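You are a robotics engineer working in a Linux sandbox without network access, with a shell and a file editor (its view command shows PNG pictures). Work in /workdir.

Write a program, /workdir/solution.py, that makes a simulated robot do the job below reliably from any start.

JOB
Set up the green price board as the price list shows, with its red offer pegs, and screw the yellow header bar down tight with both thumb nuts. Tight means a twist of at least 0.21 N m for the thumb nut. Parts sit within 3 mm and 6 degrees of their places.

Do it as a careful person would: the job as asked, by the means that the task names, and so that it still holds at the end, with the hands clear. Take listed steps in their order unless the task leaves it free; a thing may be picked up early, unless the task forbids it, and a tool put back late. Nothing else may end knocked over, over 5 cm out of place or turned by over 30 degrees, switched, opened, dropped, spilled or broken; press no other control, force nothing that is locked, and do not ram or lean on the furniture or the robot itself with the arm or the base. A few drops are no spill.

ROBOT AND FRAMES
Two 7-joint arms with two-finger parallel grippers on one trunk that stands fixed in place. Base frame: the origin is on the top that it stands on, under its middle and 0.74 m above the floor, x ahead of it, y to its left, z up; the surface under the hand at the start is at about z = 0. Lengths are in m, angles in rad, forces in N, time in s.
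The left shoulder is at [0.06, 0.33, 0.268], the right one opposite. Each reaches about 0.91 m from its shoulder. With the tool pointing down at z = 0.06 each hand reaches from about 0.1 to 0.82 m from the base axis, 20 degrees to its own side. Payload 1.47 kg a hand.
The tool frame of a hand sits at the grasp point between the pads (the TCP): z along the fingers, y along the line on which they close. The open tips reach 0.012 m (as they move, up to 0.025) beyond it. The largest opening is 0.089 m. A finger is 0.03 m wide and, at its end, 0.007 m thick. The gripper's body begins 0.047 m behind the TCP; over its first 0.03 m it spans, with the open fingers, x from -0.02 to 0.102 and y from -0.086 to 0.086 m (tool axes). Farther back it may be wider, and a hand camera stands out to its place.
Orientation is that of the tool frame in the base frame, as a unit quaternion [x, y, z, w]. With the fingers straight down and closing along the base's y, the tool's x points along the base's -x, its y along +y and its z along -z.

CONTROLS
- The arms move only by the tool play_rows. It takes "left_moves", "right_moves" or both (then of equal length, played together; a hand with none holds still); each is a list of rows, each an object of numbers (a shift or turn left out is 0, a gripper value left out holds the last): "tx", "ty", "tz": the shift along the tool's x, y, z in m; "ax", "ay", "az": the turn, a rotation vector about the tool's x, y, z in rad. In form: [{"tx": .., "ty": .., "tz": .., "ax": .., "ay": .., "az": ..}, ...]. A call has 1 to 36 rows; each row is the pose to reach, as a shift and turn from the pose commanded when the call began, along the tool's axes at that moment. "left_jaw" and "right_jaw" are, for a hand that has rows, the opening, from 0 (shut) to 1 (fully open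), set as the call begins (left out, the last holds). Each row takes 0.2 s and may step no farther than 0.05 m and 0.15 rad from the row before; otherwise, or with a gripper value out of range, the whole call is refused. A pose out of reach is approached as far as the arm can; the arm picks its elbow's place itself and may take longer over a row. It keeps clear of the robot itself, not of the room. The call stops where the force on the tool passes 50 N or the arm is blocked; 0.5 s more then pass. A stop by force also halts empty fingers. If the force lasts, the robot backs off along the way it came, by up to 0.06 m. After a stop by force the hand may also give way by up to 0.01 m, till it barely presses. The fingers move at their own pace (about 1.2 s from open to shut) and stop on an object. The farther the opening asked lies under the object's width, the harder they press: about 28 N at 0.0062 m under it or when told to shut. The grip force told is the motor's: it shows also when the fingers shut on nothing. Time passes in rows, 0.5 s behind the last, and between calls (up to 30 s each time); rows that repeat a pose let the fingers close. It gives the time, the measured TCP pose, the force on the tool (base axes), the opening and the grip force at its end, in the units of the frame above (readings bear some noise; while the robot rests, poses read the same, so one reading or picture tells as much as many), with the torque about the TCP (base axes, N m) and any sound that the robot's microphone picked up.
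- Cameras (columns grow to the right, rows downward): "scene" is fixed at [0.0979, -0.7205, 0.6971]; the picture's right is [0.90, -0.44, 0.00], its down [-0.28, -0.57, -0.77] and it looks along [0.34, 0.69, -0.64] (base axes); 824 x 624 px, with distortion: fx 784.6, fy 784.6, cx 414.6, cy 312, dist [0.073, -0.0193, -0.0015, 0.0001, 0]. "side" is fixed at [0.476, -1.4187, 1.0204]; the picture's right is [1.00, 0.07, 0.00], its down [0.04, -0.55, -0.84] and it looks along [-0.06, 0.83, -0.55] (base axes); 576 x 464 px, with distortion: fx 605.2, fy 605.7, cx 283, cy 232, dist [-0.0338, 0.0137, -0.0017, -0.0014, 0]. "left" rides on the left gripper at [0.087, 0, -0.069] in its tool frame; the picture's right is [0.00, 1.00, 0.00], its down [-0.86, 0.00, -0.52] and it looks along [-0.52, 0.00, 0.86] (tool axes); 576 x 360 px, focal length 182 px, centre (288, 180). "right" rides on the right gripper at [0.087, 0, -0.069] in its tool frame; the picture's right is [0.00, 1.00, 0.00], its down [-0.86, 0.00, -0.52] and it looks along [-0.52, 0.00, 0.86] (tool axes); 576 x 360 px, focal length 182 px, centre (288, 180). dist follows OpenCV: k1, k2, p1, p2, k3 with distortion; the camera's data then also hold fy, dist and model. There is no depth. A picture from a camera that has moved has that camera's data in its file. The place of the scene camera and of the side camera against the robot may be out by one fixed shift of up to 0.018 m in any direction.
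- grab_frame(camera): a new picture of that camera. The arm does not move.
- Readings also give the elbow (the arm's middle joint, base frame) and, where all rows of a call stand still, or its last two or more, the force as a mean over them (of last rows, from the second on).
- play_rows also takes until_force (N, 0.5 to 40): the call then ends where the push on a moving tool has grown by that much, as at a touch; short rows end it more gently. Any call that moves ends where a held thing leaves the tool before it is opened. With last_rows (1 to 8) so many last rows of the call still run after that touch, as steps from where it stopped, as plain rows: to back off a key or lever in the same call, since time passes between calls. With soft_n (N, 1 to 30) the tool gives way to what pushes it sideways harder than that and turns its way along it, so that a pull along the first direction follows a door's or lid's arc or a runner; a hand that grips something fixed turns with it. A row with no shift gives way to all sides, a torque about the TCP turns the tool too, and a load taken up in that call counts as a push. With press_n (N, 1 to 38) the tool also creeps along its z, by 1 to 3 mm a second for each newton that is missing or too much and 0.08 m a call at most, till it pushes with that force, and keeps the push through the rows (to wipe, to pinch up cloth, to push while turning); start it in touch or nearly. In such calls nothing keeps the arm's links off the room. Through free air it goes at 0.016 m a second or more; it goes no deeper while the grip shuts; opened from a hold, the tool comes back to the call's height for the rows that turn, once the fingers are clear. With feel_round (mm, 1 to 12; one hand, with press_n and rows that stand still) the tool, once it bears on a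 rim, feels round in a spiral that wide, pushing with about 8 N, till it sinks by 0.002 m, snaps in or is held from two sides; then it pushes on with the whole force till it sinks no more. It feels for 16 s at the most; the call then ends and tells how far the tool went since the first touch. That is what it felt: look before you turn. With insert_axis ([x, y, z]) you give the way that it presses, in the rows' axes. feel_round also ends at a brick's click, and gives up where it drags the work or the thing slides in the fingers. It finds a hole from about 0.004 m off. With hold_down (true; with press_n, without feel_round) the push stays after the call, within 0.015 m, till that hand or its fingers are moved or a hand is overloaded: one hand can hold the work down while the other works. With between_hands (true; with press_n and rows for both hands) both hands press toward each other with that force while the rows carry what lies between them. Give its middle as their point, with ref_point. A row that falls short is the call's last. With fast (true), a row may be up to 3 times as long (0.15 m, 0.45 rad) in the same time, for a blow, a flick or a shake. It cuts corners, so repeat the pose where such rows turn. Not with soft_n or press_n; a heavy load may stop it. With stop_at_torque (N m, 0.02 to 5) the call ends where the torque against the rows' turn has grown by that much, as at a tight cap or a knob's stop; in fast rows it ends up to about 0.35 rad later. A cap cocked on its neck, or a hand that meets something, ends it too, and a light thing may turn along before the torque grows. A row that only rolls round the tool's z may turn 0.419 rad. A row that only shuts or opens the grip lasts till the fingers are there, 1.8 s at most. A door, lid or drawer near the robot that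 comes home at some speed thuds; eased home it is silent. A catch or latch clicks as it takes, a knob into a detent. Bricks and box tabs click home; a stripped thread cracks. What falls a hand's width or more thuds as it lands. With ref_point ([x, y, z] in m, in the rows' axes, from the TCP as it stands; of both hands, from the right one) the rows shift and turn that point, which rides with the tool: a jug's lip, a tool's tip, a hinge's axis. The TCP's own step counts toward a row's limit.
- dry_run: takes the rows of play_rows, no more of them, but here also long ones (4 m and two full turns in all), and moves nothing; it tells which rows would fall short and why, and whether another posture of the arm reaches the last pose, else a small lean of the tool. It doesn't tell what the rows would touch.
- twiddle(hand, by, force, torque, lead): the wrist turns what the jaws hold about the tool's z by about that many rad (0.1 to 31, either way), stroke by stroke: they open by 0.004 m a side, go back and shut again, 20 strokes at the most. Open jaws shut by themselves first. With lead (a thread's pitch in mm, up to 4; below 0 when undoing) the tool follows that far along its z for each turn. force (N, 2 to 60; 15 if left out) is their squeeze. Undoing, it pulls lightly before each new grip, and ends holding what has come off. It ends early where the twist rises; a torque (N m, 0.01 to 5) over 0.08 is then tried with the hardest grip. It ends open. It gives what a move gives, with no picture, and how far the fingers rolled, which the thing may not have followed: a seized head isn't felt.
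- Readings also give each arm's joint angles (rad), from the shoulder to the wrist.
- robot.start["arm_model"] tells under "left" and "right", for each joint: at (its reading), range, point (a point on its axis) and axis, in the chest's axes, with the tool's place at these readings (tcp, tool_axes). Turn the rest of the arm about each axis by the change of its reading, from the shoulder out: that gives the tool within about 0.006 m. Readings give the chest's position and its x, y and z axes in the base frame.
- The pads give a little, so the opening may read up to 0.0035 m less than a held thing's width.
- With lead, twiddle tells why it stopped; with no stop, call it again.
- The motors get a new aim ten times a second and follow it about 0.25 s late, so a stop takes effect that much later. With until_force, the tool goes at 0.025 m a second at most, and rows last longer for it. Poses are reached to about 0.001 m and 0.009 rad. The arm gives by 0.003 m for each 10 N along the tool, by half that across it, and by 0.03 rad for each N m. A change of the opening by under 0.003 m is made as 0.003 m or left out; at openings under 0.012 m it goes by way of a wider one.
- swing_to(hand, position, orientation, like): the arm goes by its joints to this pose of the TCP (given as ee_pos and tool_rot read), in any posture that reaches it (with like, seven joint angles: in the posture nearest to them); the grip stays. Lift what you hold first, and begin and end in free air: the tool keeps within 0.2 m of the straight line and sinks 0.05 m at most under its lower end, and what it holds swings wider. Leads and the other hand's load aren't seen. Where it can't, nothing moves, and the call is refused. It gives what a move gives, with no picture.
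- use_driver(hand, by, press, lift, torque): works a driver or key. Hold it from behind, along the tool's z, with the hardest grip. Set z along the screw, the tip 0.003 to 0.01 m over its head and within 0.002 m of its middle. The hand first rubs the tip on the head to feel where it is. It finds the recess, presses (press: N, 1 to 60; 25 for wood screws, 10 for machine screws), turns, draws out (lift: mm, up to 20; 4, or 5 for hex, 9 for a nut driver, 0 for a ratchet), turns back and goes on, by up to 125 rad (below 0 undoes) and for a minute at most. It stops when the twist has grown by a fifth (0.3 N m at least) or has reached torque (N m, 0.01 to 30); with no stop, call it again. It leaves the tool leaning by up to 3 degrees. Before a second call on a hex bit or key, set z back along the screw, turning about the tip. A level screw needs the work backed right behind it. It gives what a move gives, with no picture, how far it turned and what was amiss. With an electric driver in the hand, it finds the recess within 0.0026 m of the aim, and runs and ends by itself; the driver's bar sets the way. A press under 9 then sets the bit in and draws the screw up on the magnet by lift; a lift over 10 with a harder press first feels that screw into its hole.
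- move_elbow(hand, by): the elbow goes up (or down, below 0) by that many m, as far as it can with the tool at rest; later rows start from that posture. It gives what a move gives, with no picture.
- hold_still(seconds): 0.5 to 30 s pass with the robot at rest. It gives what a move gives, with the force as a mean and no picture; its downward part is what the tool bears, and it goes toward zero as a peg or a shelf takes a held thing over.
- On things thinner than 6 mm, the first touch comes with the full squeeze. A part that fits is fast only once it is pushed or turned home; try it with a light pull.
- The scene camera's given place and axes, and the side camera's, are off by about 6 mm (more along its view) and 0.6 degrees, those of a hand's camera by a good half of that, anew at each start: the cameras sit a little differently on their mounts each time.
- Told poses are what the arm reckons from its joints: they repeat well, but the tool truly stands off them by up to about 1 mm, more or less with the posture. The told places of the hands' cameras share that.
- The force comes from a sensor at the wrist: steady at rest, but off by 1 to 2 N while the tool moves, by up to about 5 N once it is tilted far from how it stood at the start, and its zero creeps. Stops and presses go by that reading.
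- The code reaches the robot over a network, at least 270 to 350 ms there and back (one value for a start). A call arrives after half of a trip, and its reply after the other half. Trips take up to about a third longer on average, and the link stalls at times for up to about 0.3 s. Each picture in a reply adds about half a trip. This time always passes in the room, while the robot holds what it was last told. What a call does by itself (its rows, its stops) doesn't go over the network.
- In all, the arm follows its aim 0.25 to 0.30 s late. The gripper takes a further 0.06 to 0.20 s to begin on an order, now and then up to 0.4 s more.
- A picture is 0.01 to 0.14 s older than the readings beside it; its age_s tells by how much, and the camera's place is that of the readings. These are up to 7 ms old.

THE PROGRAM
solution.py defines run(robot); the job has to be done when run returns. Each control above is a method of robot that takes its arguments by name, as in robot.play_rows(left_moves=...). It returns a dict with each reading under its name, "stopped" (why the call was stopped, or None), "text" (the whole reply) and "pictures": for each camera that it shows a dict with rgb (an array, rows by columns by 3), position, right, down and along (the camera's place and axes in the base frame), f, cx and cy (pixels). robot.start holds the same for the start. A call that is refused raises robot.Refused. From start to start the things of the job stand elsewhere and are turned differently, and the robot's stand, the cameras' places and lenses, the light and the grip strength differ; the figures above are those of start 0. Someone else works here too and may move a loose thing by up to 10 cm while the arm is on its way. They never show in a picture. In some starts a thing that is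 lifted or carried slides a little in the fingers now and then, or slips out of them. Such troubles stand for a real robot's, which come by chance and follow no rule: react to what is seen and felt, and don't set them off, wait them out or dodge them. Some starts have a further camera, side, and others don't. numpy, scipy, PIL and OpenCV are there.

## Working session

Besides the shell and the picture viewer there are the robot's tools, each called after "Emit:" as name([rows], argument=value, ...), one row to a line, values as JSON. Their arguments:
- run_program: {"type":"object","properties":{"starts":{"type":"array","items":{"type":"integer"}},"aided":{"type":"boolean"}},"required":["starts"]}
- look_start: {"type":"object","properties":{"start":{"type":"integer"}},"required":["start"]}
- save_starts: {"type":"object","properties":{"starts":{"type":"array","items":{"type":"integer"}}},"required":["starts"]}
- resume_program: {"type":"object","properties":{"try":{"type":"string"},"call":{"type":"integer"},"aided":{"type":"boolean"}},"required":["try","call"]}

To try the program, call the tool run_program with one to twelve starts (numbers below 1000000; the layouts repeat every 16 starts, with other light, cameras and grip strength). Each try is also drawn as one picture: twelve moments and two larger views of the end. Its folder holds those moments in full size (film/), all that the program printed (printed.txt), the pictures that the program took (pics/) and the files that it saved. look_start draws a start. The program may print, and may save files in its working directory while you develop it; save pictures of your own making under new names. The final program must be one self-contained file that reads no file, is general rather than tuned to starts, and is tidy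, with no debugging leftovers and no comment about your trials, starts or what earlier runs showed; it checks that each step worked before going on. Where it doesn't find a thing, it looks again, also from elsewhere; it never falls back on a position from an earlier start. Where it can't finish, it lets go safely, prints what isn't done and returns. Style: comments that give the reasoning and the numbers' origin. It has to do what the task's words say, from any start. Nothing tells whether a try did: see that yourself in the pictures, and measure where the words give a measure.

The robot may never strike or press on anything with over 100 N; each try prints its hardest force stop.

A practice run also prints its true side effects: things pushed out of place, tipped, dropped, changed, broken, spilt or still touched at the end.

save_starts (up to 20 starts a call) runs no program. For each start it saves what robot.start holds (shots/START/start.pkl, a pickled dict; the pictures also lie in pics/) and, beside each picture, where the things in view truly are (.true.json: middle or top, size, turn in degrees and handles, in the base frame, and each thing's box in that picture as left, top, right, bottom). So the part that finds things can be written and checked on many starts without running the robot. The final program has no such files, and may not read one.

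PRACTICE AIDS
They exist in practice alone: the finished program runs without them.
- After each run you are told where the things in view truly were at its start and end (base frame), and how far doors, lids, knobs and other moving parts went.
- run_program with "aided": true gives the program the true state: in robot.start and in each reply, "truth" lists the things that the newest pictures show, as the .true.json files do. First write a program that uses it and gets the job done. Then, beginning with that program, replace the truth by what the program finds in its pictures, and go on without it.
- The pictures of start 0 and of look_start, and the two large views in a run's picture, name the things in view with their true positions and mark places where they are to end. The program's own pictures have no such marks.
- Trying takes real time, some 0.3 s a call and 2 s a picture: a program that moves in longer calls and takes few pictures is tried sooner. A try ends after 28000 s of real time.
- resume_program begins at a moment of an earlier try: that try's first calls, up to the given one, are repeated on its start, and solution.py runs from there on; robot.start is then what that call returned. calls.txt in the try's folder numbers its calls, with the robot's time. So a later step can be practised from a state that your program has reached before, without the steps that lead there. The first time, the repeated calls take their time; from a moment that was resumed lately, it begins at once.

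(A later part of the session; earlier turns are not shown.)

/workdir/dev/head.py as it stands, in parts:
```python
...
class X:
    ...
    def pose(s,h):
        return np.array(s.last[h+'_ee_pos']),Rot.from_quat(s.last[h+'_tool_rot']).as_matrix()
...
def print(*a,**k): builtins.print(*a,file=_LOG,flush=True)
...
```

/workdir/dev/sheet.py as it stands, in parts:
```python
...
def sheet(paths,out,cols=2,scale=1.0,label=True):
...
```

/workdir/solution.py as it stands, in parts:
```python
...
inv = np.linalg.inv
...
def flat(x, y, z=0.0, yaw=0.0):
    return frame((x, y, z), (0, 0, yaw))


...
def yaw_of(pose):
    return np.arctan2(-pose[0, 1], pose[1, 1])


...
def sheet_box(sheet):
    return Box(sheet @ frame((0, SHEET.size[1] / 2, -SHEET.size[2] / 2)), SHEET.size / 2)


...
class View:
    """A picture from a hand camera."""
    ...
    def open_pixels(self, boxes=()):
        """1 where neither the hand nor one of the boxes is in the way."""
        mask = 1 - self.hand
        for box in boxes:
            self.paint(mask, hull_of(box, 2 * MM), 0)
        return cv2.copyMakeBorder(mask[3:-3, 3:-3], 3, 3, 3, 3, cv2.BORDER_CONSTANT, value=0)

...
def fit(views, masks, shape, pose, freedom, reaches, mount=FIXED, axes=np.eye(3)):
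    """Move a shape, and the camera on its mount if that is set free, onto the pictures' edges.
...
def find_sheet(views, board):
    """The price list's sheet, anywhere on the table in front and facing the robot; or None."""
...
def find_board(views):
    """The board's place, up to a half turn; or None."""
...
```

View /workdir/view/s80.png

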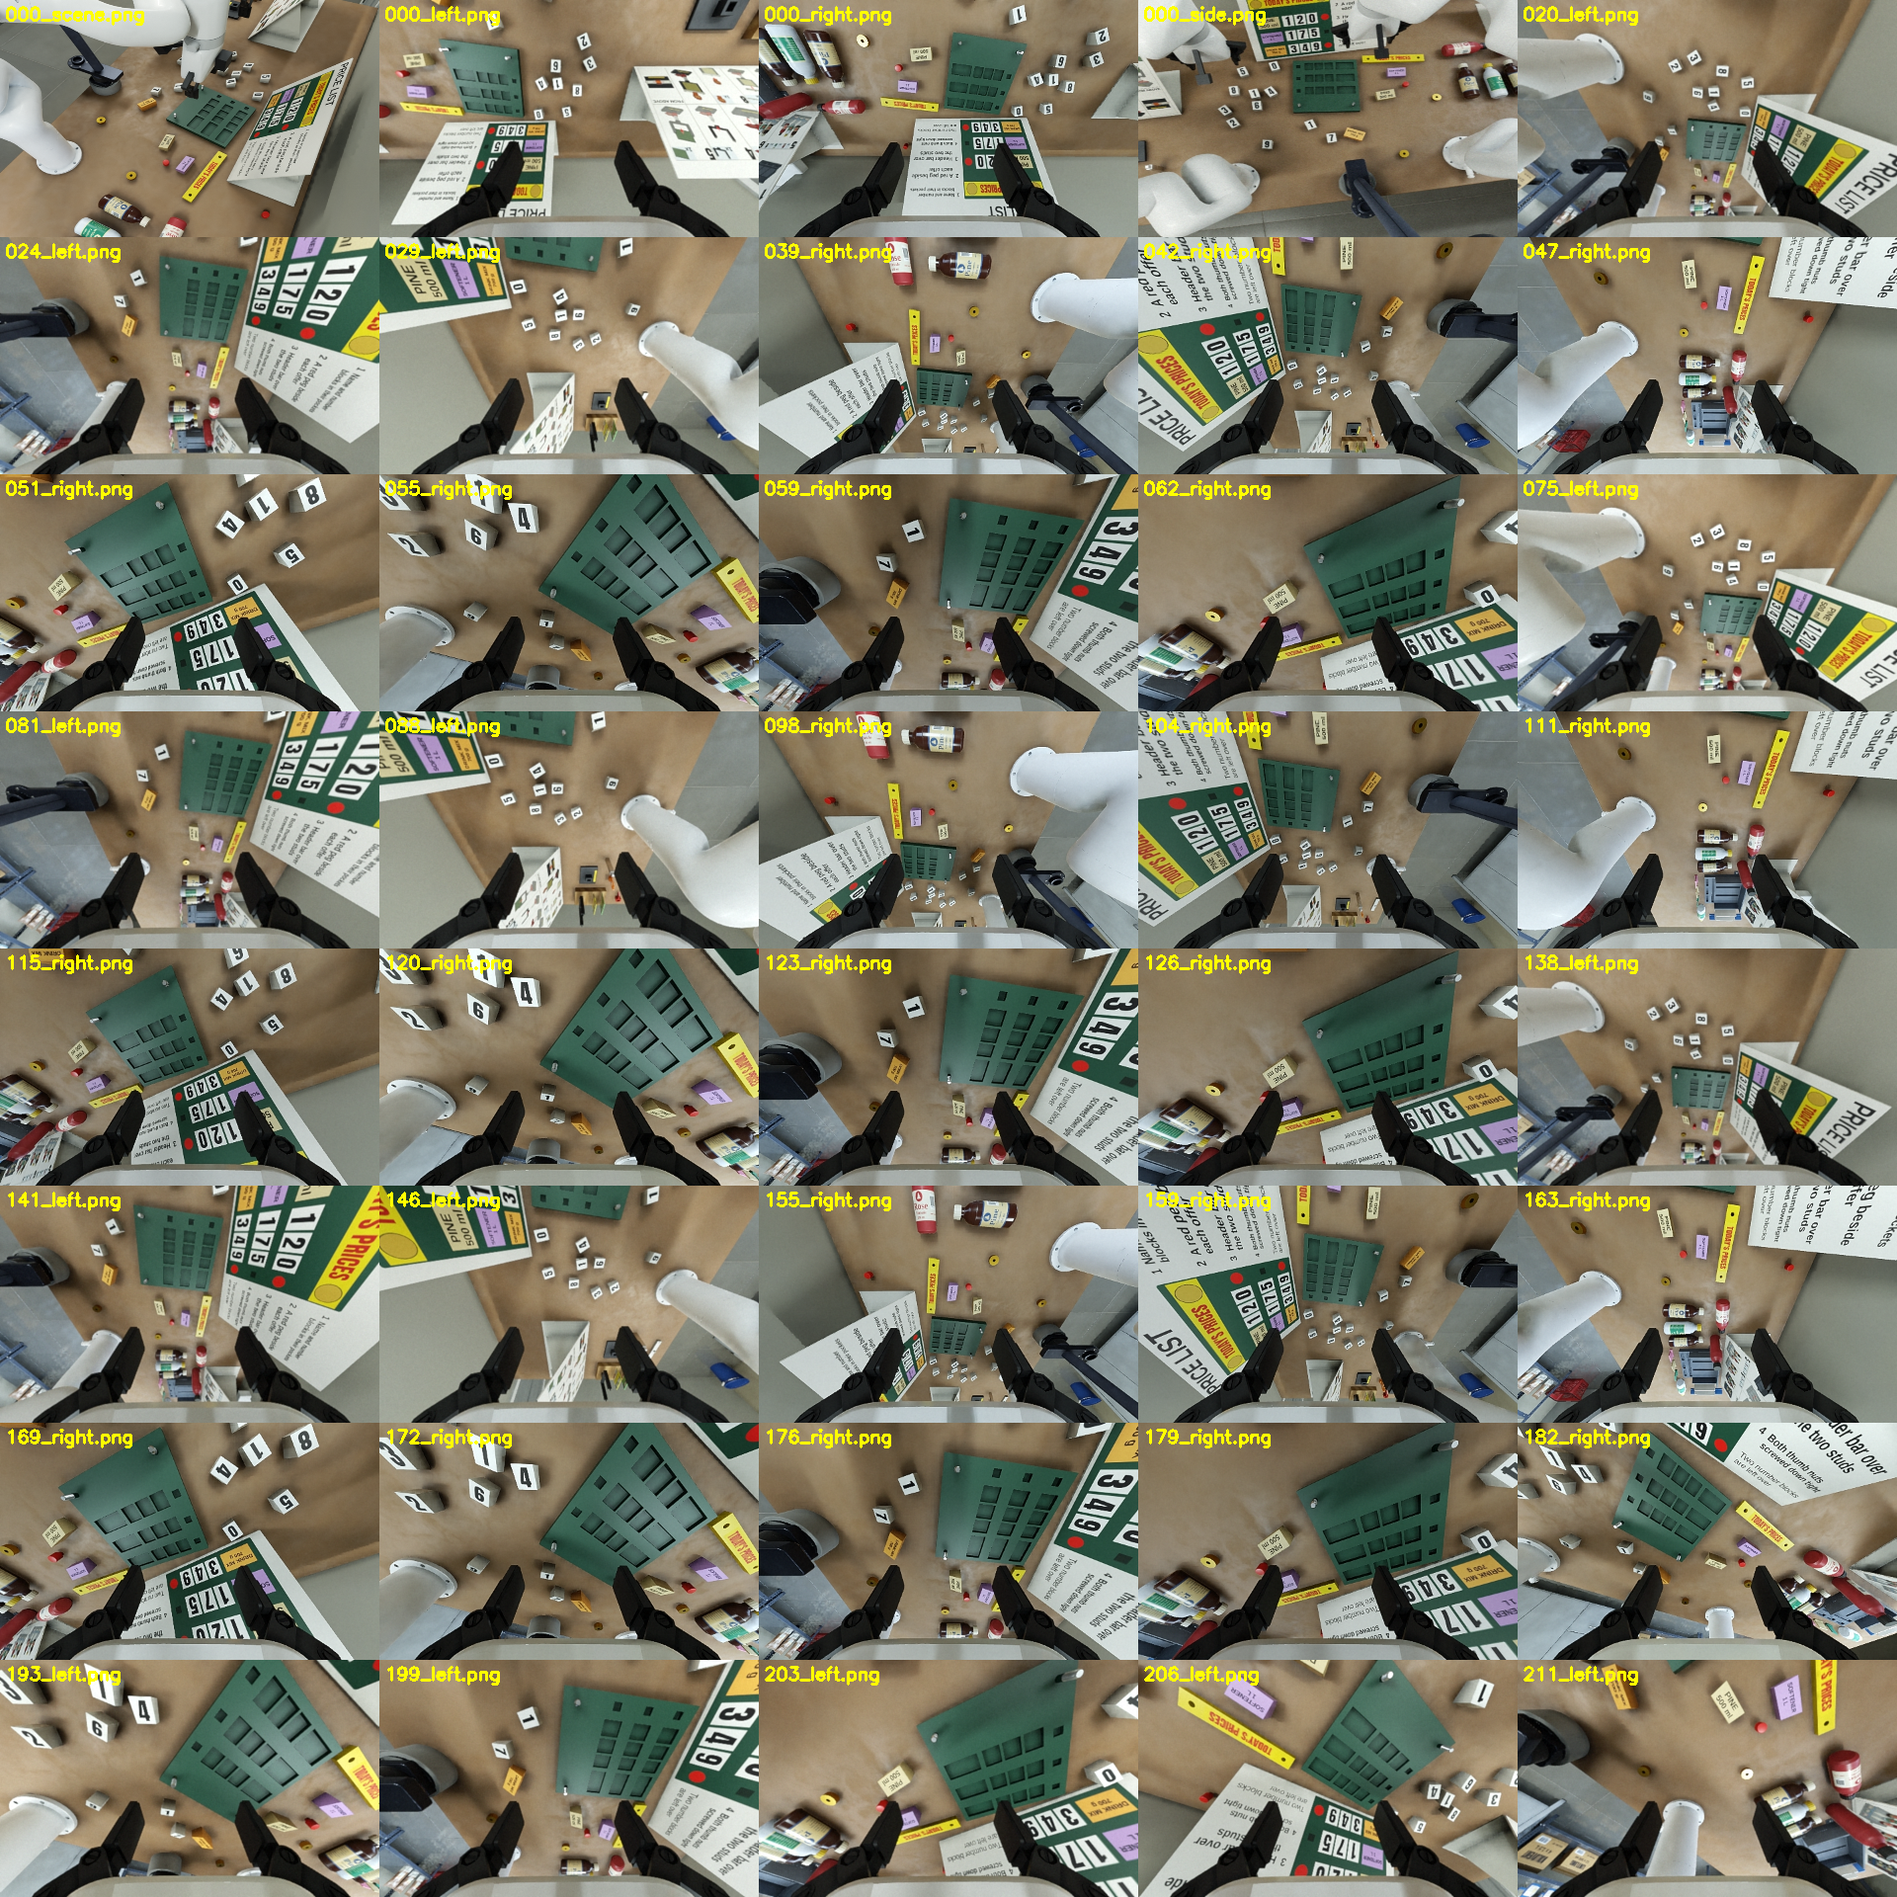

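```bash
cd /workdir; cat runs/042_start80/pics/051_right.json | head -50; grep -n "^class View" -A95 solution.py; grep -n "^def fit(" -B22 -A85 solution.py; grep -n "^def search_green" -A40 solution.py
```

```text
{"position": [0.3505, 0.1445, 0.2377], "right": [0.5025, 0.8645, -0.0057], "down": [0.7424, -0.4281, 0.5154], "along": [0.4431, -0.2632, -0.857], "f": 181.9, "cx": 288.0, "cy": 180.0, "age_s": 0.034}326:class View:
327-    """A picture from a hand camera."""
328-
329-    def __init__(self, picture, tool, opening, mount):
330-        self.rgb = picture["rgb"].astype(np.float32)
331-        self.grey = self.rgb @ np.float32([0.35, 0.5, 0.15])
332-        self.focal, self.centre = picture["f"], np.array([picture["cx"], picture["cy"]]) - 0.5
333-        # Hues that run from about -1 to 1 whatever the brightness.
334-        r, g, b = np.moveaxis(cv2.GaussianBlur(self.rgb, (0, 0), 0.8), 2, 0)
335-        self.green = np.clip(((g - r) / (g + r + 12) - 0.05) / 0.06, -1, 1)
336-        self.red, self.yellow = (r - np.maximum(g, b)) / (r + 20), (np.minimum(r, g) - b) / (g + 20)
337-        self.tint = np.log(np.dstack([r + 6, g + 6]) / np.dstack([g + 6, b + 6]))
338-        self.tool, self.opening, self.blurs = tool, opening, {}
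339-        self.seat(mount)
340-
341-    def seat(self, mount):
342-        """Put the camera at its pose on the tool, and mark the pixels that the hand itself covers."""
343-        self.camera = self.tool @ mount
344-        self.eye = self.camera[:3, 3]
345-        self.hand = np.zeros(self.grey.shape, np.uint8)
346-        body = ((-0.034, 0.034), (-0.055, 0.055), (-0.048, -0.062))
347-        for ranges in finger_boxes(self.opening) + [body]:
348-            self.paint(self.hand, place(self.tool, box_corners(*ranges)))
349-        self.hand = cv2.dilate(self.hand, np.ones((7, 7), np.uint8))
350-
351-    def project(self, points):
352-        seen = place(inv(self.camera), points)
353-        uv = seen[..., :2] / np.maximum(seen[..., 2:], 1e-4) * self.focal + self.centre
354-        return np.clip(uv, -3e4, 3e4).astype(np.float32)
355-
356-    def paint(self, mask, corners, value=1):
357-        """Fill in the picture of a convex body, cut off where it runs behind the camera."""
358-        depth = place(inv(self.camera), corners)[:, 2] - 0.015
359-        points = list(corners[depth > 0])
360-        for i, j in zip(*np.nonzero((depth[:, None] > 0) & (depth[None] < 0))):
361-            points.append(corners[i] + (corners[j] - corners[i]) * depth[i] / (depth[i] - depth[j]))
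362-        if points:
363-            cv2.fillConvexPoly(mask, cv2.convexHull(self.project(points).round().astype(np.int32)), value)
364-
365-    def open_pixels(self, boxes=()):
366-        """1 where neither the hand nor one of the boxes is in the way."""
367-        mask = 1 - self.hand
368-        for box in boxes:
369-            self.paint(mask, hull_of(box, 2 * MM), 0)
370-        return cv2.copyMakeBorder(mask[3:-3, 3:-3], 3, 3, 3, 3, cv2.BORDER_CONSTANT, value=0)
371-
372-    def sample(self, image, points, how=cv2.INTER_LINEAR):
373-        return pixels(image, self.project(points), how)
374-
375-    def smooth(self, cell, point):
376-        """The grey picture, blurred to suit samples that lie a cell apart near the point."""
377-        sigma = max(0.25, round(1.6 * cell * self.focal / length(point - self.eye)) / 4)
378-        if sigma not in self.blurs:
379-            self.blurs[sigma] = cv2.GaussianBlur(self.grey, (0, 0), sigma)
380-        return self.blurs[sigma]
381-
382-
383-def pixels(image, uv, how=cv2.INTER_LINEAR):
384-    """Values of an image at any array of places; 0 outside of it."""
385-    count = uv.size // 2
386-    sheet = np.zeros((count // 1024 + 1, 1024, 2), np.float32)
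387-    sheet.reshape(-1, 2)[:count] = uv.reshape(-1, 2)
388-    values = cv2.remap(image, sheet, None, how)
389-    return values.reshape(-1, *image.shape[2:])[:count].reshape(uv.shape[:-1] + image.shape[2:])
390-
391-
392-def nearest_edges(view, image, points, along, reach):
393-    """For points on a shape's edges: the best colour step within reach (px) across each edge."""
394-    uv = view.project(points)
395-    tangent = unit(view.project(points + MM * along) - uv)
396-    normal = tangent[:, ::-1] * (1, -1)
397-    offsets = np.arange(-reach - 1, reach + 1.01, 0.25)
398-    spots = uv[:, None] + normal[:, None] * offsets[:, None]
399-    profile = sum(pixels(image, spots + shift * tangent[:, None], cv2.INTER_CUBIC) for shift in (-1, 0, 1)) / 3
400-    step = length(profile[:, 4:] - profile[:, :-4])
401-    before, here, after, offsets = step[:, :-2], step[:, 1:-1], step[:, 2:], offsets[3:-3]
402-    merit = np.where((here >= before) & (here > after), here * np.exp(-0.5 * (offsets / reach) ** 2), 0)
403-    best = np.arange(len(uv)), merit.argmax(1)
404-    between = (before - after)[best] / np.minimum((before - 2 * here + after)[best], -1e-6)
405-    shift = offsets[best[1]] + 0.125 * np.clip(between, -1, 1)
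406-    return uv + normal * shift[:, None], normal, np.where(merit[best] > 0, here[best], 0)
407-
408-
409-Fit = namedtuple("Fit", "pose support count correction")
410-
411-# How far a fit may be expected to move: shifts (m) and turns (rad) along the base's axes.
412-ON_TABLE = (0.01, 0.01, 1e-6, 1e-6, 1e-6, 0.1)
413-ANY_WAY = (0.005,) * 3 + (0.15,) * 3
414-FIXED = (1e-6,) * 6
415-
416-
417-def fit(views, masks, shape, pose, freedom, reaches, mount=FIXED, axes=np.eye(3)):
418-    """Move a shape, and the camera on its mount if that is set free, onto the pictures' edges.
419-
420-    The search narrows through the reaches (px); while they are wide it goes by the
421-    silhouette alone, which is hard to mistake. support is the share of edges found in place.
395-    tangent = unit(view.project(points + MM * along) - uv)
396-    normal = tangent[:, ::-1] * (1, -1)
397-    offsets = np.arange(-reach - 1, reach + 1.01, 0.25)
398-    spots = uv[:, None] + normal[:, None] * offsets[:, None]
399-    profile = sum(pixels(image, spots + shift * tangent[:, None], cv2.INTER_CUBIC) for shift in (-1, 0, 1)) / 3
400-    step = length(profile[:, 4:] - profile[:, :-4])
401-    before, here, after, offsets = step[:, :-2], step[:, 1:-1], step[:, 2:], offsets[3:-3]
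402-    merit = np.where((here >= before) & (here > after), here * np.exp(-0.5 * (offsets / reach) ** 2), 0)
403-    best = np.arange(len(uv)), merit.argmax(1)
404-    between = (before - after)[best] / np.minimum((before - 2 * here + after)[best], -1e-6)
405-    shift = offsets[best[1]] + 0.125 * np.clip(between, -1, 1)
406-    return uv + normal * shift[:, None], normal, np.where(merit[best] > 0, here[best], 0)
407-
408-
409-Fit = namedtuple("Fit", "pose support count correction")
410-
411-# How far a fit may be expected to move: shifts (m) and turns (rad) along the base's axes.
412-ON_TABLE = (0.01, 0.01, 1e-6, 1e-6, 1e-6, 0.1)
413-ANY_WAY = (0.005,) * 3 + (0.15,) * 3
414-FIXED = (1e-6,) * 6
415-
416-
417:def fit(views, masks, shape, pose, freedom, reaches, mount=FIXED, axes=np.eye(3)):
418-    """Move a shape, and the camera on its mount if that is set free, onto the pictures' edges.
419-
420-    The search narrows through the reaches (px); while they are wide it goes by the
421-    silhouette alone, which is hard to mistake. support is the share of edges found in place.
422-    """
423-    basis = block_diag(*[pose[:3, :3].T @ axes] * 2, np.eye(6))
424-    stiffness = basis / np.r_[freedom, mount] ** 2 @ basis.T
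425-    moved, correction = np.zeros(12), np.eye(4)
426-    cameras = [view.camera for view in views]
427-    for reach in reaches:
428-        found, count = [], 0
429-        for view, mask, camera in zip(views, masks, cameras):
430-            view.camera = camera @ correction
431-            eye = place(inv(pose), view.camera[:3, 3])
432-            use = shape.showing(eye, reach > 4) & (view.sample(mask, place(pose, shape.points), 0) > 0)
433-            if use.any():
434-                points = shape.points[use]
435-                image = 50 * view.green[..., None] if shape is BOARD and reach > 4 else view.rgb
436-                uv, normal, strength = nearest_edges(view, image, place(pose, points),
437-                                                     shape.along[use] @ pose[:3, :3].T, reach)
438-                # Grain makes steps of about 3 grey levels.
439-                good = strength > 4
440-                found.append((view, camera, points[good], uv[good], normal[good]))
441-                count += use.sum()
442-            view.camera = camera
443-        if count < 8:
444-            return Fit(pose, 0.0, count, correction)
445-        for _ in range(3):
446-            misses, rates = [], []
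447-            for view, camera, points, uv, normal in found:
448-                to_camera = inv(camera @ correction) @ pose
449-                seen = place(to_camera, points)
450-                slope = seen[:, :2] / seen[:, 2:]
451-                misses.append(((uv - slope * view.focal - view.centre) * normal).sum(1))
452-                pull = np.c_[normal, -(slope * normal).sum(1)] * view.focal / seen[:, 2:]
453-                own = pull @ to_camera[:3, :3]
454-                rates.append(np.hstack([own, np.cross(points, own), -pull, -np.cross(seen, pull)]))
455-            miss, rate = np.concatenate(misses), np.vstack(rates)
456-            spread = max(0.4, reach / 3)
457-            weight = 1 / (spread ** 2 + miss ** 2)
458-            step = np.linalg.solve((rate.T * weight) @ rate + stiffness, (rate.T * weight) @ miss - stiffness @ moved)
459-            moved += step
460-            pose = pose @ frame(step[:3], step[3:6])
461-            correction = correction @ frame(step[6:9], step[9:])
462-    return Fit(pose, (np.abs(miss) < 0.7).sum() / count, count, correction)
463-
464-
465-# --------------------------------------------------------------------------------------
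466-# Finding the price list and the board, the two green things
467-# --------------------------------------------------------------------------------------
468-
469-def search_green(views, masks, points, weights, ranges, steps):
470-    """The x, y and yaw at which the points with a weight above 0 fall on green and the others don't."""
471-    maps = [view.green * mask for view, mask in zip(views, masks)]
472-    steps = np.array(steps)
473-    for _ in range(4):
474-        candidates = grid(*[np.arange(low, high, step) for (low, high), step in zip(ranges, steps)])
475-        scores = np.zeros(candidates.shape[:3])
476-        for k, yaw in enumerate(candidates[0, 0, :, 2]):
477-            spots = (candidates[:, :, k] * (1, 1, 0))[:, :, None] + place(flat(0, 0, 0, yaw), points)
478-            scores[:, :, k] = sum(view.sample(green, spots, 0) for view, green in zip(views, maps)) @ weights
479-        x, y, yaw = best = candidates[np.unravel_index(scores.argmax(), scores.shape)]
480-        ranges, steps = np.c_[best - 2 * steps, best + 2.1 * steps], steps / 2
481-    return flat(x, y, 0, yaw), scores.max()
482-
483-
484-def within(corners, points):
485-    return ((points >= corners.min(0)) & (points <= corners.max(0)))[:, :2].all(1)
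486-
487-
488-def find_sheet(views, board):
489-    """The price list's sheet, anywhere on the table in front and facing the robot; or None."""
490-    points = box_corners(np.linspace(-200, 100, 18), np.linspace(20, 280, 14), [0.0])
491-    green = within(LIST_PANEL, points) & ~np.any([within(tile, points) for tile in LIST_TILES + [LIST_HEADER]], 0)
492-    weights = np.where(green, 1 / green.sum(), -1 / (~green).sum())
493-    masks = [view.open_pixels([Thing("board", BOARD, board).box()]) for view in views]
494-    foot, score = search_green(views, masks, place(LEAN, points * MM), weights,
495-                               [(0.3, 0.8), (-0.4, 0.45), (-2.2, -0.9)], (0.014, 0.014, 0.1))
496-    return foot @ LEAN if score > 1 else None
497-
498-
499-def fit_sheet(views, rough):
500-    """The tiles lie 4 mm apart, so a fit that starts that far off takes one edge for the next."""
501-    masks = [view.open_pixels() for view in views]
502-    fits = [fit(views, masks, SHEET, rough @ frame((x * MM, 0, 0)), (0.01, 0.01, 0.002, 0.005, 0.005, 0.05),
469:def search_green(views, masks, points, weights, ranges, steps):
470-    """The x, y and yaw at which the points with a weight above 0 fall on green and the others don't."""
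471-    maps = [view.green * mask for view, mask in zip(views, masks)]
472-    steps = np.array(steps)
473-    for _ in range(4):
474-        candidates = grid(*[np.arange(low, high, step) for (low, high), step in zip(ranges, steps)])
475-        scores = np.zeros(candidates.shape[:3])
476-        for k, yaw in enumerate(candidates[0, 0, :, 2]):
477-            spots = (candidates[:, :, k] * (1, 1, 0))[:, :, None] + place(flat(0, 0, 0, yaw), points)
478-            scores[:, :, k] = sum(view.sample(green, spots, 0) for view, green in zip(views, maps)) @ weights
479-        x, y, yaw = best = candidates[np.unravel_index(scores.argmax(), scores.shape)]
480-        ranges, steps = np.c_[best - 2 * steps, best + 2.1 * steps], steps / 2
481-    return flat(x, y, 0, yaw), scores.max()
482-
483-
484-def within(corners, points):
485-    return ((points >= corners.min(0)) & (points <= corners.max(0)))[:, :2].all(1)
486-
487-
488-def find_sheet(views, board):
489-    """The price list's sheet, anywhere on the table in front and facing the robot; or None."""
490-    points = box_corners(np.linspace(-200, 100, 18), np.linspace(20, 280, 14), [0.0])
491-    green = within(LIST_PANEL, points) & ~np.any([within(tile, points) for tile in LIST_TILES + [LIST_HEADER]], 0)
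492-    weights = np.where(green, 1 / green.sum(), -1 / (~green).sum())
493-    masks = [view.open_pixels([Thing("board", BOARD, board).box()]) for view in views]
494-    foot, score = search_green(views, masks, place(LEAN, points * MM), weights,
495-                               [(0.3, 0.8), (-0.4, 0.45), (-2.2, -0.9)], (0.014, 0.014, 0.1))
496-    return foot @ LEAN if score > 1 else None
497-
498-
499-def fit_sheet(views, rough):
500-    """The tiles lie 4 mm apart, so a fit that starts that far off takes one edge for the next."""
501-    masks = [view.open_pixels() for view in views]
502-    fits = [fit(views, masks, SHEET, rough @ frame((x * MM, 0, 0)), (0.01, 0.01, 0.002, 0.005, 0.005, 0.05),
503-                (4, 4, 3, 2, 1.2))
504-            for x in (-5, 0, 5)]
505-    return max(fits, key=lambda each: each.support).pose
506-
507-
508-def find_board(views):
509-    """The board's place, up to a half turn; or None."""
```

```bash
cd /workdir; grep -n "MOUNT\|self.mount" solution.py | head; cat > dev/t_cal.py <<'EOF'
import sys, json, glob, numpy as np, importlib.util
from PIL import Image
spec=importlib.util.spec_from_file_location('S','/workdir/solution.py'); S=importlib.util.module_from_spec(spec); spec.loader.exec_module(S)
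def load(f, mount):
    j=json.load(open(f[:-4]+'.json')); j['rgb']=np.array(Image.open(f).convert('RGB'))
    cam=np.eye(4); R=np.array([j['right'],j['down'],j['along']]).T; u,_,v=np.linalg.svd(R); cam[:3,:3]=u@v; cam[:3,3]=j['position']
    return S.View(j, cam@np.linalg.inv(mount), 0.0887, mount)
M=np.eye(4); R=np.array([[0,1,0],[-0.856,0,-0.517],[-0.517,0,0.856]]).T; u,_,v=np.linalg.svd(R); M[:3,:3]=u@v; M[:3,3]=[0.087,0,-0.069]
def files(d): return sorted([f for f in glob.glob(d+'/pics/*.png') if not f.split('/')[-1].startswith('000')],key=lambda f:int(f.split('/')[-1].split('_')[0]))
if __name__=='__main__':
    fs=files('/workdir/runs/042_start80')
    for a,b,c in ((0,6,10),(10,16,20),(20,26,31)):
        high=[load(f,M) for f in fs[a:b]]; near=[load(f,M) for f in fs[b:c]]
        board=S.find_board(high); sheet=S.find_sheet(high,board)
        print('rough',board[:2,3],np.degrees(S.yaw_of(board)), 'sheet',sheet[:2,3])
        masks=[v.open_pixels([S.sheet_box(sheet)]) for v in near]
        for turn in (0,np.pi):
            f=S.fit(near,masks,S.BOARD,board@S.flat(0,0,0,turn),S.ON_TABLE,(14,8,5,3,2,1.2),(0.004,)*6)
            print(turn,f.support,f.count,f.pose[:2,3],np.degrees(np.arctan2(f.pose[1,0],f.pose[0,0])),f.correction[:3,3]*1e3, S.Rotation.from_matrix(f.correction[:3,:3]).as_rotvec() if hasattr(S,'Rotation') else '')
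EOF
python dev/t_cal.py
```

```text
984:        self.mount = inv(self.aim) @ from_axes(camera["position"], [camera[way] for way in ("right", "down", "along")])
1145:        return View(picture, self.measured(), self.read("opening"), self.mount)
1203:        self.mounted = []  # parts that are in place, in the board's frame
1219:        return self.loose + [each.carried(self.board) for each in studs + self.mounted]
2108:            self.mount(Thing(slot.label, slot.shape, slot.spot))
2145:        self.mount(self.slack_nut)
rough [0.38    0.02525] 173.17649357829134 sheet [0.52575 0.0165 ]
0 0.41729174891433085 2533 [0.37248616 0.0270566 ] 173.89154169619417 [-10.8275466    0.99211013 -12.24873086] [ 0.0007418   0.02372528 -0.01291785]
3.141592653589793 0.46285942492012777 2504 [0.37248988 0.0277701 ] -6.094172934787935 [-12.73440402   1.18275479 -12.32272121] [ 0.00162335  0.02967937 -0.00948938]
rough [0.38    0.02525] 173.17649357829137 sheet [0.52575 0.01475]
0 0.3860337387210671 2549 [0.37058187 0.02946832] 173.95232940910657 [-14.78817051   1.85365211 -15.68861493] [ 0.00359021  0.03033189 -0.01118159]
3.141592653589793 0.43180015860428234 2522 [0.37107536 0.02905372] -5.829101377925964 [-13.648053     1.71303189 -15.34155559] [ 0.00206063  0.02816014 -0.01448377]
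rough [0.387   0.02875] 82.86402112079533 sheet [0.52575 0.01475]
0 0.9732861280978435 3107 [0.3877745  0.02746802] 82.84790370517068 [-0.35467429 -1.21540809 -2.20247647] [-0.00036438  0.00281729 -0.00529956]
3.141592653589793 0.5110541493111183 3121 [0.38782317 0.02750961] -97.2256985260163 [-0.25800097 -2.18256123 -2.26372237] [-0.00310229  0.00224953 -0.00402768]
```

```bash
cd /workdir; cp -r src dev/src_bak_0905; cp solution.py dev/solution_042.py; cat dev/ed.py; grep -n "fit_board\|find_board" solution.py; sed -n 1876,2248p solution.py
```

```text
def sub(f,a,b,n=1):
    p='/workdir/src/'+f; import glob; p,=glob.glob(p+'*.py'); s=open(p).read(); assert s.count(a)==n,(f,a,s.count(a)); open(p,'w').write(s.replace(a,b))
508:def find_board(views):
522:def fit_board(views, rough, blockers, mount=FIXED):
1556:    def refit_board(self, views, held=None):
1648:        self.refit_board([view], arm.held.carried(view.tool))
1849:        found = fit_board(views, self.room.board, [sheet_box(self.room.sheet)], (0.004,) * 6)
1861:        board = find_board(high)
1934:            self.refit_board(views)
1936:            rough = find_board(views) if views else None
1940:            self.refit_board(views)
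2137:        self.refit_board([self.look(arm)], nut)
            raise Trouble("the price list could not be read")
        for view in views:
            room.note(view)
        self.steps, room.lost = slots_for(wanted), []
        self.searched = [view.eye for view in views if view not in high]

    def search(self):
        """Look from one more place, near the board but away from the earlier ones. False if none is left."""
        # From this far out the camera still reads what lies 0.5 m from the board. Beyond, the
        # table's other things begin, and the map cannot be trusted under those that overhang.
        middle, offsets = self.room.board[:3, 3], box_corners(*[np.arange(-4, 5) * 0.075] * 2, [0.2])
        places = middle + offsets[length(offsets[:, :2]) < 0.32]
        fresh = length(places[:, None, :2] - np.array(self.searched)[:, :2]).min(1)
        for index in np.argsort(0.25 * length(places - middle) - np.minimum(fresh, 0.16)):
            if fresh[index] > 0.1:
                spot = places[index]
                self.searched.append(spot)
                home = np.arctan2(*(middle - spot)[1::-1])
                poses = [tool_pose(*spot, home + turn) for turn in (np.pi, 1.6, -1.6, 0)]
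                for view in filter(None, (self.look_from(arm, poses) for arm in self.arms_for(spot))):
                    self.room.note(view)
                    return True
                self.searched.pop()  # the place may open up once more of the table has been seen
        return False

    def hunt(self, lost):
        """Look for a part round the place where it was lost, and then round places farther off."""
        room = self.room
        room.lost.remove(lost)
        for offset in [np.zeros(3), *circle(0, 0, 0, 0.2, 6)]:
            found, views = lost.carried(frame(offset)), []
            # A weak match, or one far from the middle of the pictures, gets a second round of them.
            for _ in range(2):
                centre = found.middle() * (1, 1, 0)
                views += self.look_round(centre)
                views = sorted(views, key=lambda view: length(view.eye[:2] - centre[:2]))[:8]
                if len(views) > 1:
                    found = find_fallen(views, room, found)
                # Far from where the part was, and where the table has never been bare, a match is something else.
                near = length(found.middle() - lost.middle()) < 0.15 or not self.on_table(found)
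                if not near and not room.lookup(room.bare, found.middle()):
                    found.score = 0.0
                if found.score < 0.3 or found.score > SURE and length(found.middle() - centre) < 0.08:
                    break
            if found.score > (0.55 if near else 0.65):
                room.loose.append(Thing(found.label, found.shape, found.pose, seen_from=0.2))
            # What fell may have pushed its neighbours aside.
            for view in views[:4]:
                room.note(view)
            if not self.lacks(lost.label):
                return
        raise Trouble(f"the {lost.label} was not found")

    def look_over_board(self, arms):
        """Pictures of the board from all round, and its place anew, even if it has been pushed far."""
        room = self.room
        views = self.look_round(room.board[:3, 3], arms)
        try:
            self.refit_board(views)
        except BoardTrouble:
            rough = find_board(views) if views else None
            if rough is None:
                raise
            room.board = rough @ flat(0, 0, 0, np.pi * (rough[:3, 0] @ room.board[:3, 0] < 0))
            self.refit_board(views)
        return views

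    def inspect(self):
        """Check the parts on the board; one that neither camera shows in its place counts as lost."""
        room, doubts = self.room, self.room.mounted
        arms = self.arms_for(room.board[:3, 3])
        for order in (arms, arms[::-1]):
            views = self.look_over_board(order)
            doubts = [thing for thing in doubts if not in_place(views, room, thing.carried(room.board))]
            if not doubts:
                break
        self.doubts, self.unchecked = doubts, False
        # A pull at what is screwed on would lift the board. And where a part still looks wrong
        # after it has been put in three times, the feel is trusted over the pictures.
        fastened = (BAR, NUT) if self.slack_nut or any(thing.shape is NUT for thing in room.mounted) else ()
        for thing in doubts:
            if thing.shape not in fastened and self.redone.count(thing.label) < 2:
                self.redone.append(thing.label)
                room.mounted.remove(thing)
                room.lost.append(thing.carried(room.board))

    # ---- Choosing who takes what, and how

    def open_steps(self):
        """For each step that is not yet done, its empty slots."""
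        steps = [[slot for slot in step if all(gap(slot.spot, thing.pose)[0] > 0.01 for thing in self.room.mounted)]
                 for step in self.steps or []]
        return list(filter(None, steps))

    def lacks(self, label):
        """Whether more slots wait for such a part than are known to lie about."""
        return (sum(slot.label == label for step in self.open_steps() for slot in step)
                > sum(thing.label == label for thing in self.room.loose))

    def price(self, arm, pose, width, ignore=None):
        """What speaks against working at a pose: infinite if it is not to be done."""
        room, crowding = self.room.judge(arm, np.array([clear_of(pose), pose]), width + SPARE, ignore=ignore)
        failures = self.times_failed(arm, pose)
        if room < 0 or failures > 3:
            return np.inf
        (angles,), (spare,) = arm.inverse(pose[None])
        return (30 * crowding + 0.004 / (0.002 + room) + 0.3 * abs(angles[6]) + 5 * (spare < 0.06)
                + 3 * (1 + pose[2, 2]) + 0.5 * (arm is not self.active) + 6 * failures)

    def times_failed(self, arm, pose):
        return sum(arm is other and np.less(gap(pose, failed), (0.01, 0.2)).all() for other, failed in self.failures)

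    def within_reach(self, slot):
        return any(self.price(arm, self.room.board @ slot.spot @ grip.pose, grip.width) < np.inf
                   for grip in placing_grips(slot.shape) for arm in self.arms)

    def takes(self, thing, grips, count):
        """The best ways for either arm to pick a part up."""
        return [plan for arm in self.arms for plan in cheapest(
            (Plan(grip.flaw + self.price(arm, thing.pose @ grip.pose, grip.width, thing), arm, thing, grip, None, None)
             for grip in grips), count)]

    def placing_plans(self, thing, slots):
        """Ways to take a part that is nearly upright straight to a slot."""
        turns = [0.0] if thing.shape in LETTERING else np.arange(12) * np.pi / 6
        slots = [slot for slot in slots if slot.label == thing.label and thing.pose[2, 2] > 0.9]
        for take in self.takes(thing, placing_grips(thing.shape), 2) if slots else []:
            for slot, turn in itertools.product(slots, turns):
                spot = slot.spot @ flat(0, 0, 0, turn)
                pose = spot @ take.grip.pose
                # The camera sits on the tool's x side; from outside it sees most of the board's edges.
                cost = (self.price(take.arm, self.room.board @ pose, take.grip.width, thing)
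                        + 0.5 * (1 - pose[:2, 0] @ unit(spot[:2, 3])))
                yield take._replace(cost=take.cost + cost, slot=slot, target=spot)

    def resting_plans(self, take, rest, count):
        """Ways to put a part down on one of the first few free places that have room for it."""
        rest, outline, found = rolled(take.thing.shape, rest, take.grip.pose), take.thing.shape.points[::8], 0
        for spot in self.room.free_spots():
            targets = [flat(*spot, turn) @ rest for turn in np.arange(8) * np.pi / 4]
            rooms = self.room.room_at(np.array([place(target, outline) for target in targets]) * (1, 1, 0)).min(1)
            for target in itertools.compress(targets, rooms > 0.015):
                pose = off_table(target @ take.grip.pose, take.grip.width)
                cost = self.price(take.arm, pose, take.grip.width, take.thing)
                yield take._replace(cost=take.cost + cost + 0.5 * found + 20 * (1 - rest[2, 2]), target=target)
            found += rooms.max() > 0.015
            if found == count:
                break

    def meetings(self, giver, hold):
        """Ways for the other hand to take over the bar, on which the giver's tool has the pose hold."""
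        taker = self.room.other(giver)
        # The hands meet high above the table, each leaning by 45 degrees from its own side, which
        # gives the bar a quarter turn. Leaning farther, the arms would drop their elbows.
        for yaw, slant, grip in itertools.product(grid((0, np.pi), (0, -0.4, 0.4)).sum(2).flat, (1, 3, 5, 7),
                                                  bar_grips((0, 1, 3), [0])):
            pose = flat(0.36, 0, 0.28, yaw) @ frame(turn=(slant * np.pi / 4, 0, 0)) @ frame(-BAR.middle)
            tools = (giver, pose @ hold), (taker, pose @ grip.pose)
            if all(arm.sign * tool[1, 2] < -0.5 and tool[2, 2] < -0.5 for arm, tool in tools):
                # With the cameras facing ahead, all joints of both wrists are far from their ends.
                cost = sum(self.price(arm, tool, grip.width) + 3 * (1 - tool[0, 0]) for arm, tool in tools)
                yield Plan(cost, taker, None, grip, None, pose)

    def passing_plans(self, thing):
        """Ways to take a bar that is not face up, off its middle, so that the other hand can take over."""
        grips = from_above(thing.pose, bar_grips((1, 2, 3), (-0.06, 0.06, -0.08, 0.08)))
        for take in self.takes(thing, grips, 4) if thing.shape is BAR else []:
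            for meeting in cheapest(self.meetings(take.arm, take.grip.pose), 1):
                yield take._replace(cost=take.cost + meeting.cost)

    def leads_on(self, plan):
        """Whether a part can go on toward its slot from where a plan puts it down."""
        thing = Thing(plan.thing.label, plan.thing.shape, plan.target)
        plans = itertools.chain(self.placing_plans(thing, sum(self.open_steps(), [])), self.passing_plans(thing))
        return any(each.cost < np.inf for each in plans)

    def shifting_plans(self, thing):
        """The best way to move a part to a free place, as upright as one move can get it."""
        for rest in sorted(rests(thing.shape), key=lambda pose: -pose[2, 2]):
            takes = cheapest(self.takes(thing, list(shifting_grips(thing, rest, self.room)), 24), 24)
            plans = (plan for take in takes for plan in cheapest(self.resting_plans(take, rest, 3), 4))
            plans = cheapest(itertools.islice(plans, 20), 20)
            if plans:
                return [next(filter(self.leads_on, plans), plans[0])]
        return []

    def on_table(self, thing):
        return distance_to(self.room.board_box(), place(thing.pose, thing.shape.points)).min() > 2 * MM

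    def choose(self, slots):
        """Clear the board of fallen parts first. A grasp that has failed is repeated only after all others."""
        strays = [thing for thing in self.room.loose if not thing.stands() and not self.on_table(thing)]
        due = [thing for thing in self.room.loose if any(thing.label == slot.label for slot in slots)]
        found = []
        planners = (lambda thing: self.placing_plans(thing, slots), self.passing_plans, self.shifting_plans)
        for things, planner in itertools.product((strays, due), planners):
            for plan in cheapest((plan for thing in things for plan in planner(thing)), 1):
                if not self.times_failed(plan.arm, plan.thing.pose @ plan.grip.pose):
                    return plan
                found.append(plan)
        return next(iter(cheapest(found, 1)), None)

    # ---- The steps

    def carry_out(self, plan):
        arm, thing, slot, room = plan.arm, plan.thing, plan.slot, self.room
        # Standing a fallen part up takes four moves at the most, or twice that if its pose was misread.
        if slot is None and self.shifts >= 8:
            raise Trouble(f"moving the {thing.label} about leads nowhere")
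        self.use(arm)
        before = thing.pose
        self.attempt = arm, before @ plan.grip.pose
        if not self.go(arm, clear_of(before @ plan.grip.pose), plan.grip.width + SPARE):
            raise Trouble(f"there is no way to the {thing.label}")
        # Someone may have moved the part meanwhile; then it takes a new plan.
        room.note(self.look(arm))
        if thing not in room.loose or not np.less(gap(before, thing.pose), (0.008, 0.2)).all():
            self.failures.append(self.attempt)
            return
        self.pick(arm, thing, plan.grip)
        self.shifts = 0 if slot else self.shifts + 1
        if plan.target is None:
            return self.turn_over(arm)
        self.attempt = arm, (room.board if slot else np.eye(4)) @ plan.target @ plan.grip.pose
        if slot is None:
            if not self.set_down(arm, plan.target):
                raise Trouble(f"there is no way to put the {thing.label} down")
            return
        self.insert(arm, slot, plan.target)
        if slot.shape is NUT:
            self.slack_nut = Thing(slot.label, NUT, lifted(slot.spot, -THREAD))
        else:
            self.mount(Thing(slot.label, slot.shape, slot.spot))
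        self.let_go(arm)

    def turn_over(self, giver):
        """One hand cannot roll the bar over on the table, so the other takes it from its next side."""
        for meeting in cheapest(self.meetings(giver, inv(giver.held.pose)), 6):
            self.attempt = meeting.arm, meeting.target @ meeting.grip.pose
            if self.pass_on(giver, meeting.arm, meeting.target, meeting.grip):
                self.get_clear()
                # Whether the print is on top now has yet to be seen.
                return self.room.lose([thing for thing in self.room.loose if thing.shape is BAR])
        raise Trouble("the hands find no way to meet")

    def mount(self, thing):
        """Count a part as in place. The board is looked over after each step, and after each nut."""
        steps = len(self.open_steps())
        self.room.mounted.append(thing)
        self.unchecked = len(self.open_steps()) < steps or thing.shape is NUT

    def tighten(self):
        nut = self.slack_nut.carried(self.room.board)
        plans = cheapest(self.takes(nut, placing_grips(NUT), 1), 1)
        if not plans:
            raise Trouble("the fingers do not fit round the nut")
        arm, grip = plans[0].arm, plans[0].grip
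        self.use(arm)
        self.attempt = arm, nut.pose @ grip.pose
        if not self.go(arm, clear_of(nut.pose @ grip.pose), grip.width + SPARE):
            raise Trouble("there is no way to the nut")
        self.refit_board([self.look(arm)], nut)
        grasp = self.room.board @ self.slack_nut.pose @ grip.pose
        arm.move(clear_of(grasp))
        if not self.close_on(arm, grasp, grip.width):
            self.slack_nut = None
            self.room.lost.append(nut)
            raise Trouble("the nut is not on its stud")
        self.screw_down(arm)
        self.mount(self.slack_nut)
        self.slack_nut = None
        self.let_go(arm)

    def get_clear(self):
        """Get the active hand into free air and empty, and its arm to rest."""
        arm = self.active
        if self.room.other(arm).trail:
            self.park(self.room.other(arm))
        if arm.held is None and arm.aim[2, 3] < 0.09:
            arm.set_opening(arm.read("opening") + SPARE)
        arm.move(lifted(arm.aim, max(0.0, 0.11 - arm.aim[2, 3])))
        if arm.held is not None:
            self.use(arm)
            take = Plan(0, arm, arm.held, Grip(inv(arm.held.pose), arm.read("opening"), 0), None, None)
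            plans = cheapest((plan for rest in rests(arm.held.shape) for plan in self.resting_plans(take, rest, 8)), 16)
            if not any(self.set_down(arm, plan.target, anyhow=True)
                       for plan in itertools.chain(filter(self.leads_on, plans), plans)):
                held = arm.held.carried(arm.aim)
                self.lower(arm, lifted(arm.aim, -place(held.pose, held.shape.points)[:, 2].min()), 0.05)
                self.room.lost.append(held)
                self.let_go(arm)
        self.park(arm)

    def fill(self, slots):
        """Bring one part nearer to its slot, or else learn more about one."""
        # A part that has not been found may stand in the way, so the search comes first.
        if any(self.lacks(slot.label) for step in self.open_steps() for slot in step) and self.search():
            return
        room = self.room
        room.tight = False  # the margins are given up only if a slot is out of reach with them
        room.tight = not all(map(self.within_reach, slots))
        reached = list(filter(self.within_reach, slots))
        plan = self.choose(reached)
        if plan is not None:
            return self.carry_out(plan)
        if not reached:
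            raise BoardTrouble(f"neither hand gets to the place of the {slots[0].label}")
        for slot in reached:
            if self.lacks(slot.label):
                room.lost.append(Thing(slot.label, slot.shape, room.board))
                raise Trouble(f"the {slot.label} stands nowhere on the table")
        thing = next(thing for thing in room.loose if thing.label == reached[0].label)
        room.lose([thing])
        raise Trouble(f"the {thing.label} cannot be taken as it seems to lie")

    def advance(self):
        """Do the next thing that is due; False when nothing is left."""
        room, self.attempt = self.room, None
        if self.shaken and self.active is not None:
            self.get_clear()
        self.shaken = False
        room.lost = [thing for thing in room.lost if self.lacks(thing.label)]
        if self.steps is None:
            self.survey()
        elif room.lost:
            self.hunt(room.lost[-1])
        elif self.unchecked:
            self.inspect()
        elif self.slack_nut is not None:
            self.tighten()
        elif self.open_steps():
            self.fill(self.open_steps()[0])
        else:
            return False
        return True

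    def dare(self, action):
        """What an action returns; or True, with the consequences noted, if it runs into trouble."""
        try:
            return action()
        except Exception as trouble:  # of whatever kind, since the hands have to end empty and clear
            print(f"Trouble: {trouble}.")
            self.troubles, self.shaken = self.troubles + 1, True
            self.unchecked |= isinstance(trouble, BoardTrouble)
            if isinstance(trouble, Slipped):
                self.room.lost.append(trouble.thing)
                self.shifts = 0
            elif self.attempt is not None:
                self.failures += [self.attempt] * (2 if isinstance(trouble, Blocked) else 1)
            return True

    def do(self):
        """Work until the job is done or has met too many troubles, and leave both hands clear."""
        self.dare(self.get_ready)
        # The 17 parts take about 30 rounds if all goes well.
        for _ in range(150):
            if self.troubles > 15 or not self.dare(self.advance):
                break
        for _ in range(3):
            if self.active is not None:
                self.dare(self.get_clear)
        if self.steps is None:
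            print("Not done: nothing is set up.")
        elif self.open_steps():
            print("Not done:", ", ".join(slot.label for step in self.open_steps() for slot in step))
        elif self.doubts or self.unchecked:
            print("Put in, but not seen in place:", ", ".join(thing.label for thing in self.doubts) or "the last part")
        else:
            print("The board is set up and both nuts are tight.")


def run(robot):
    Job(robot).do()
```

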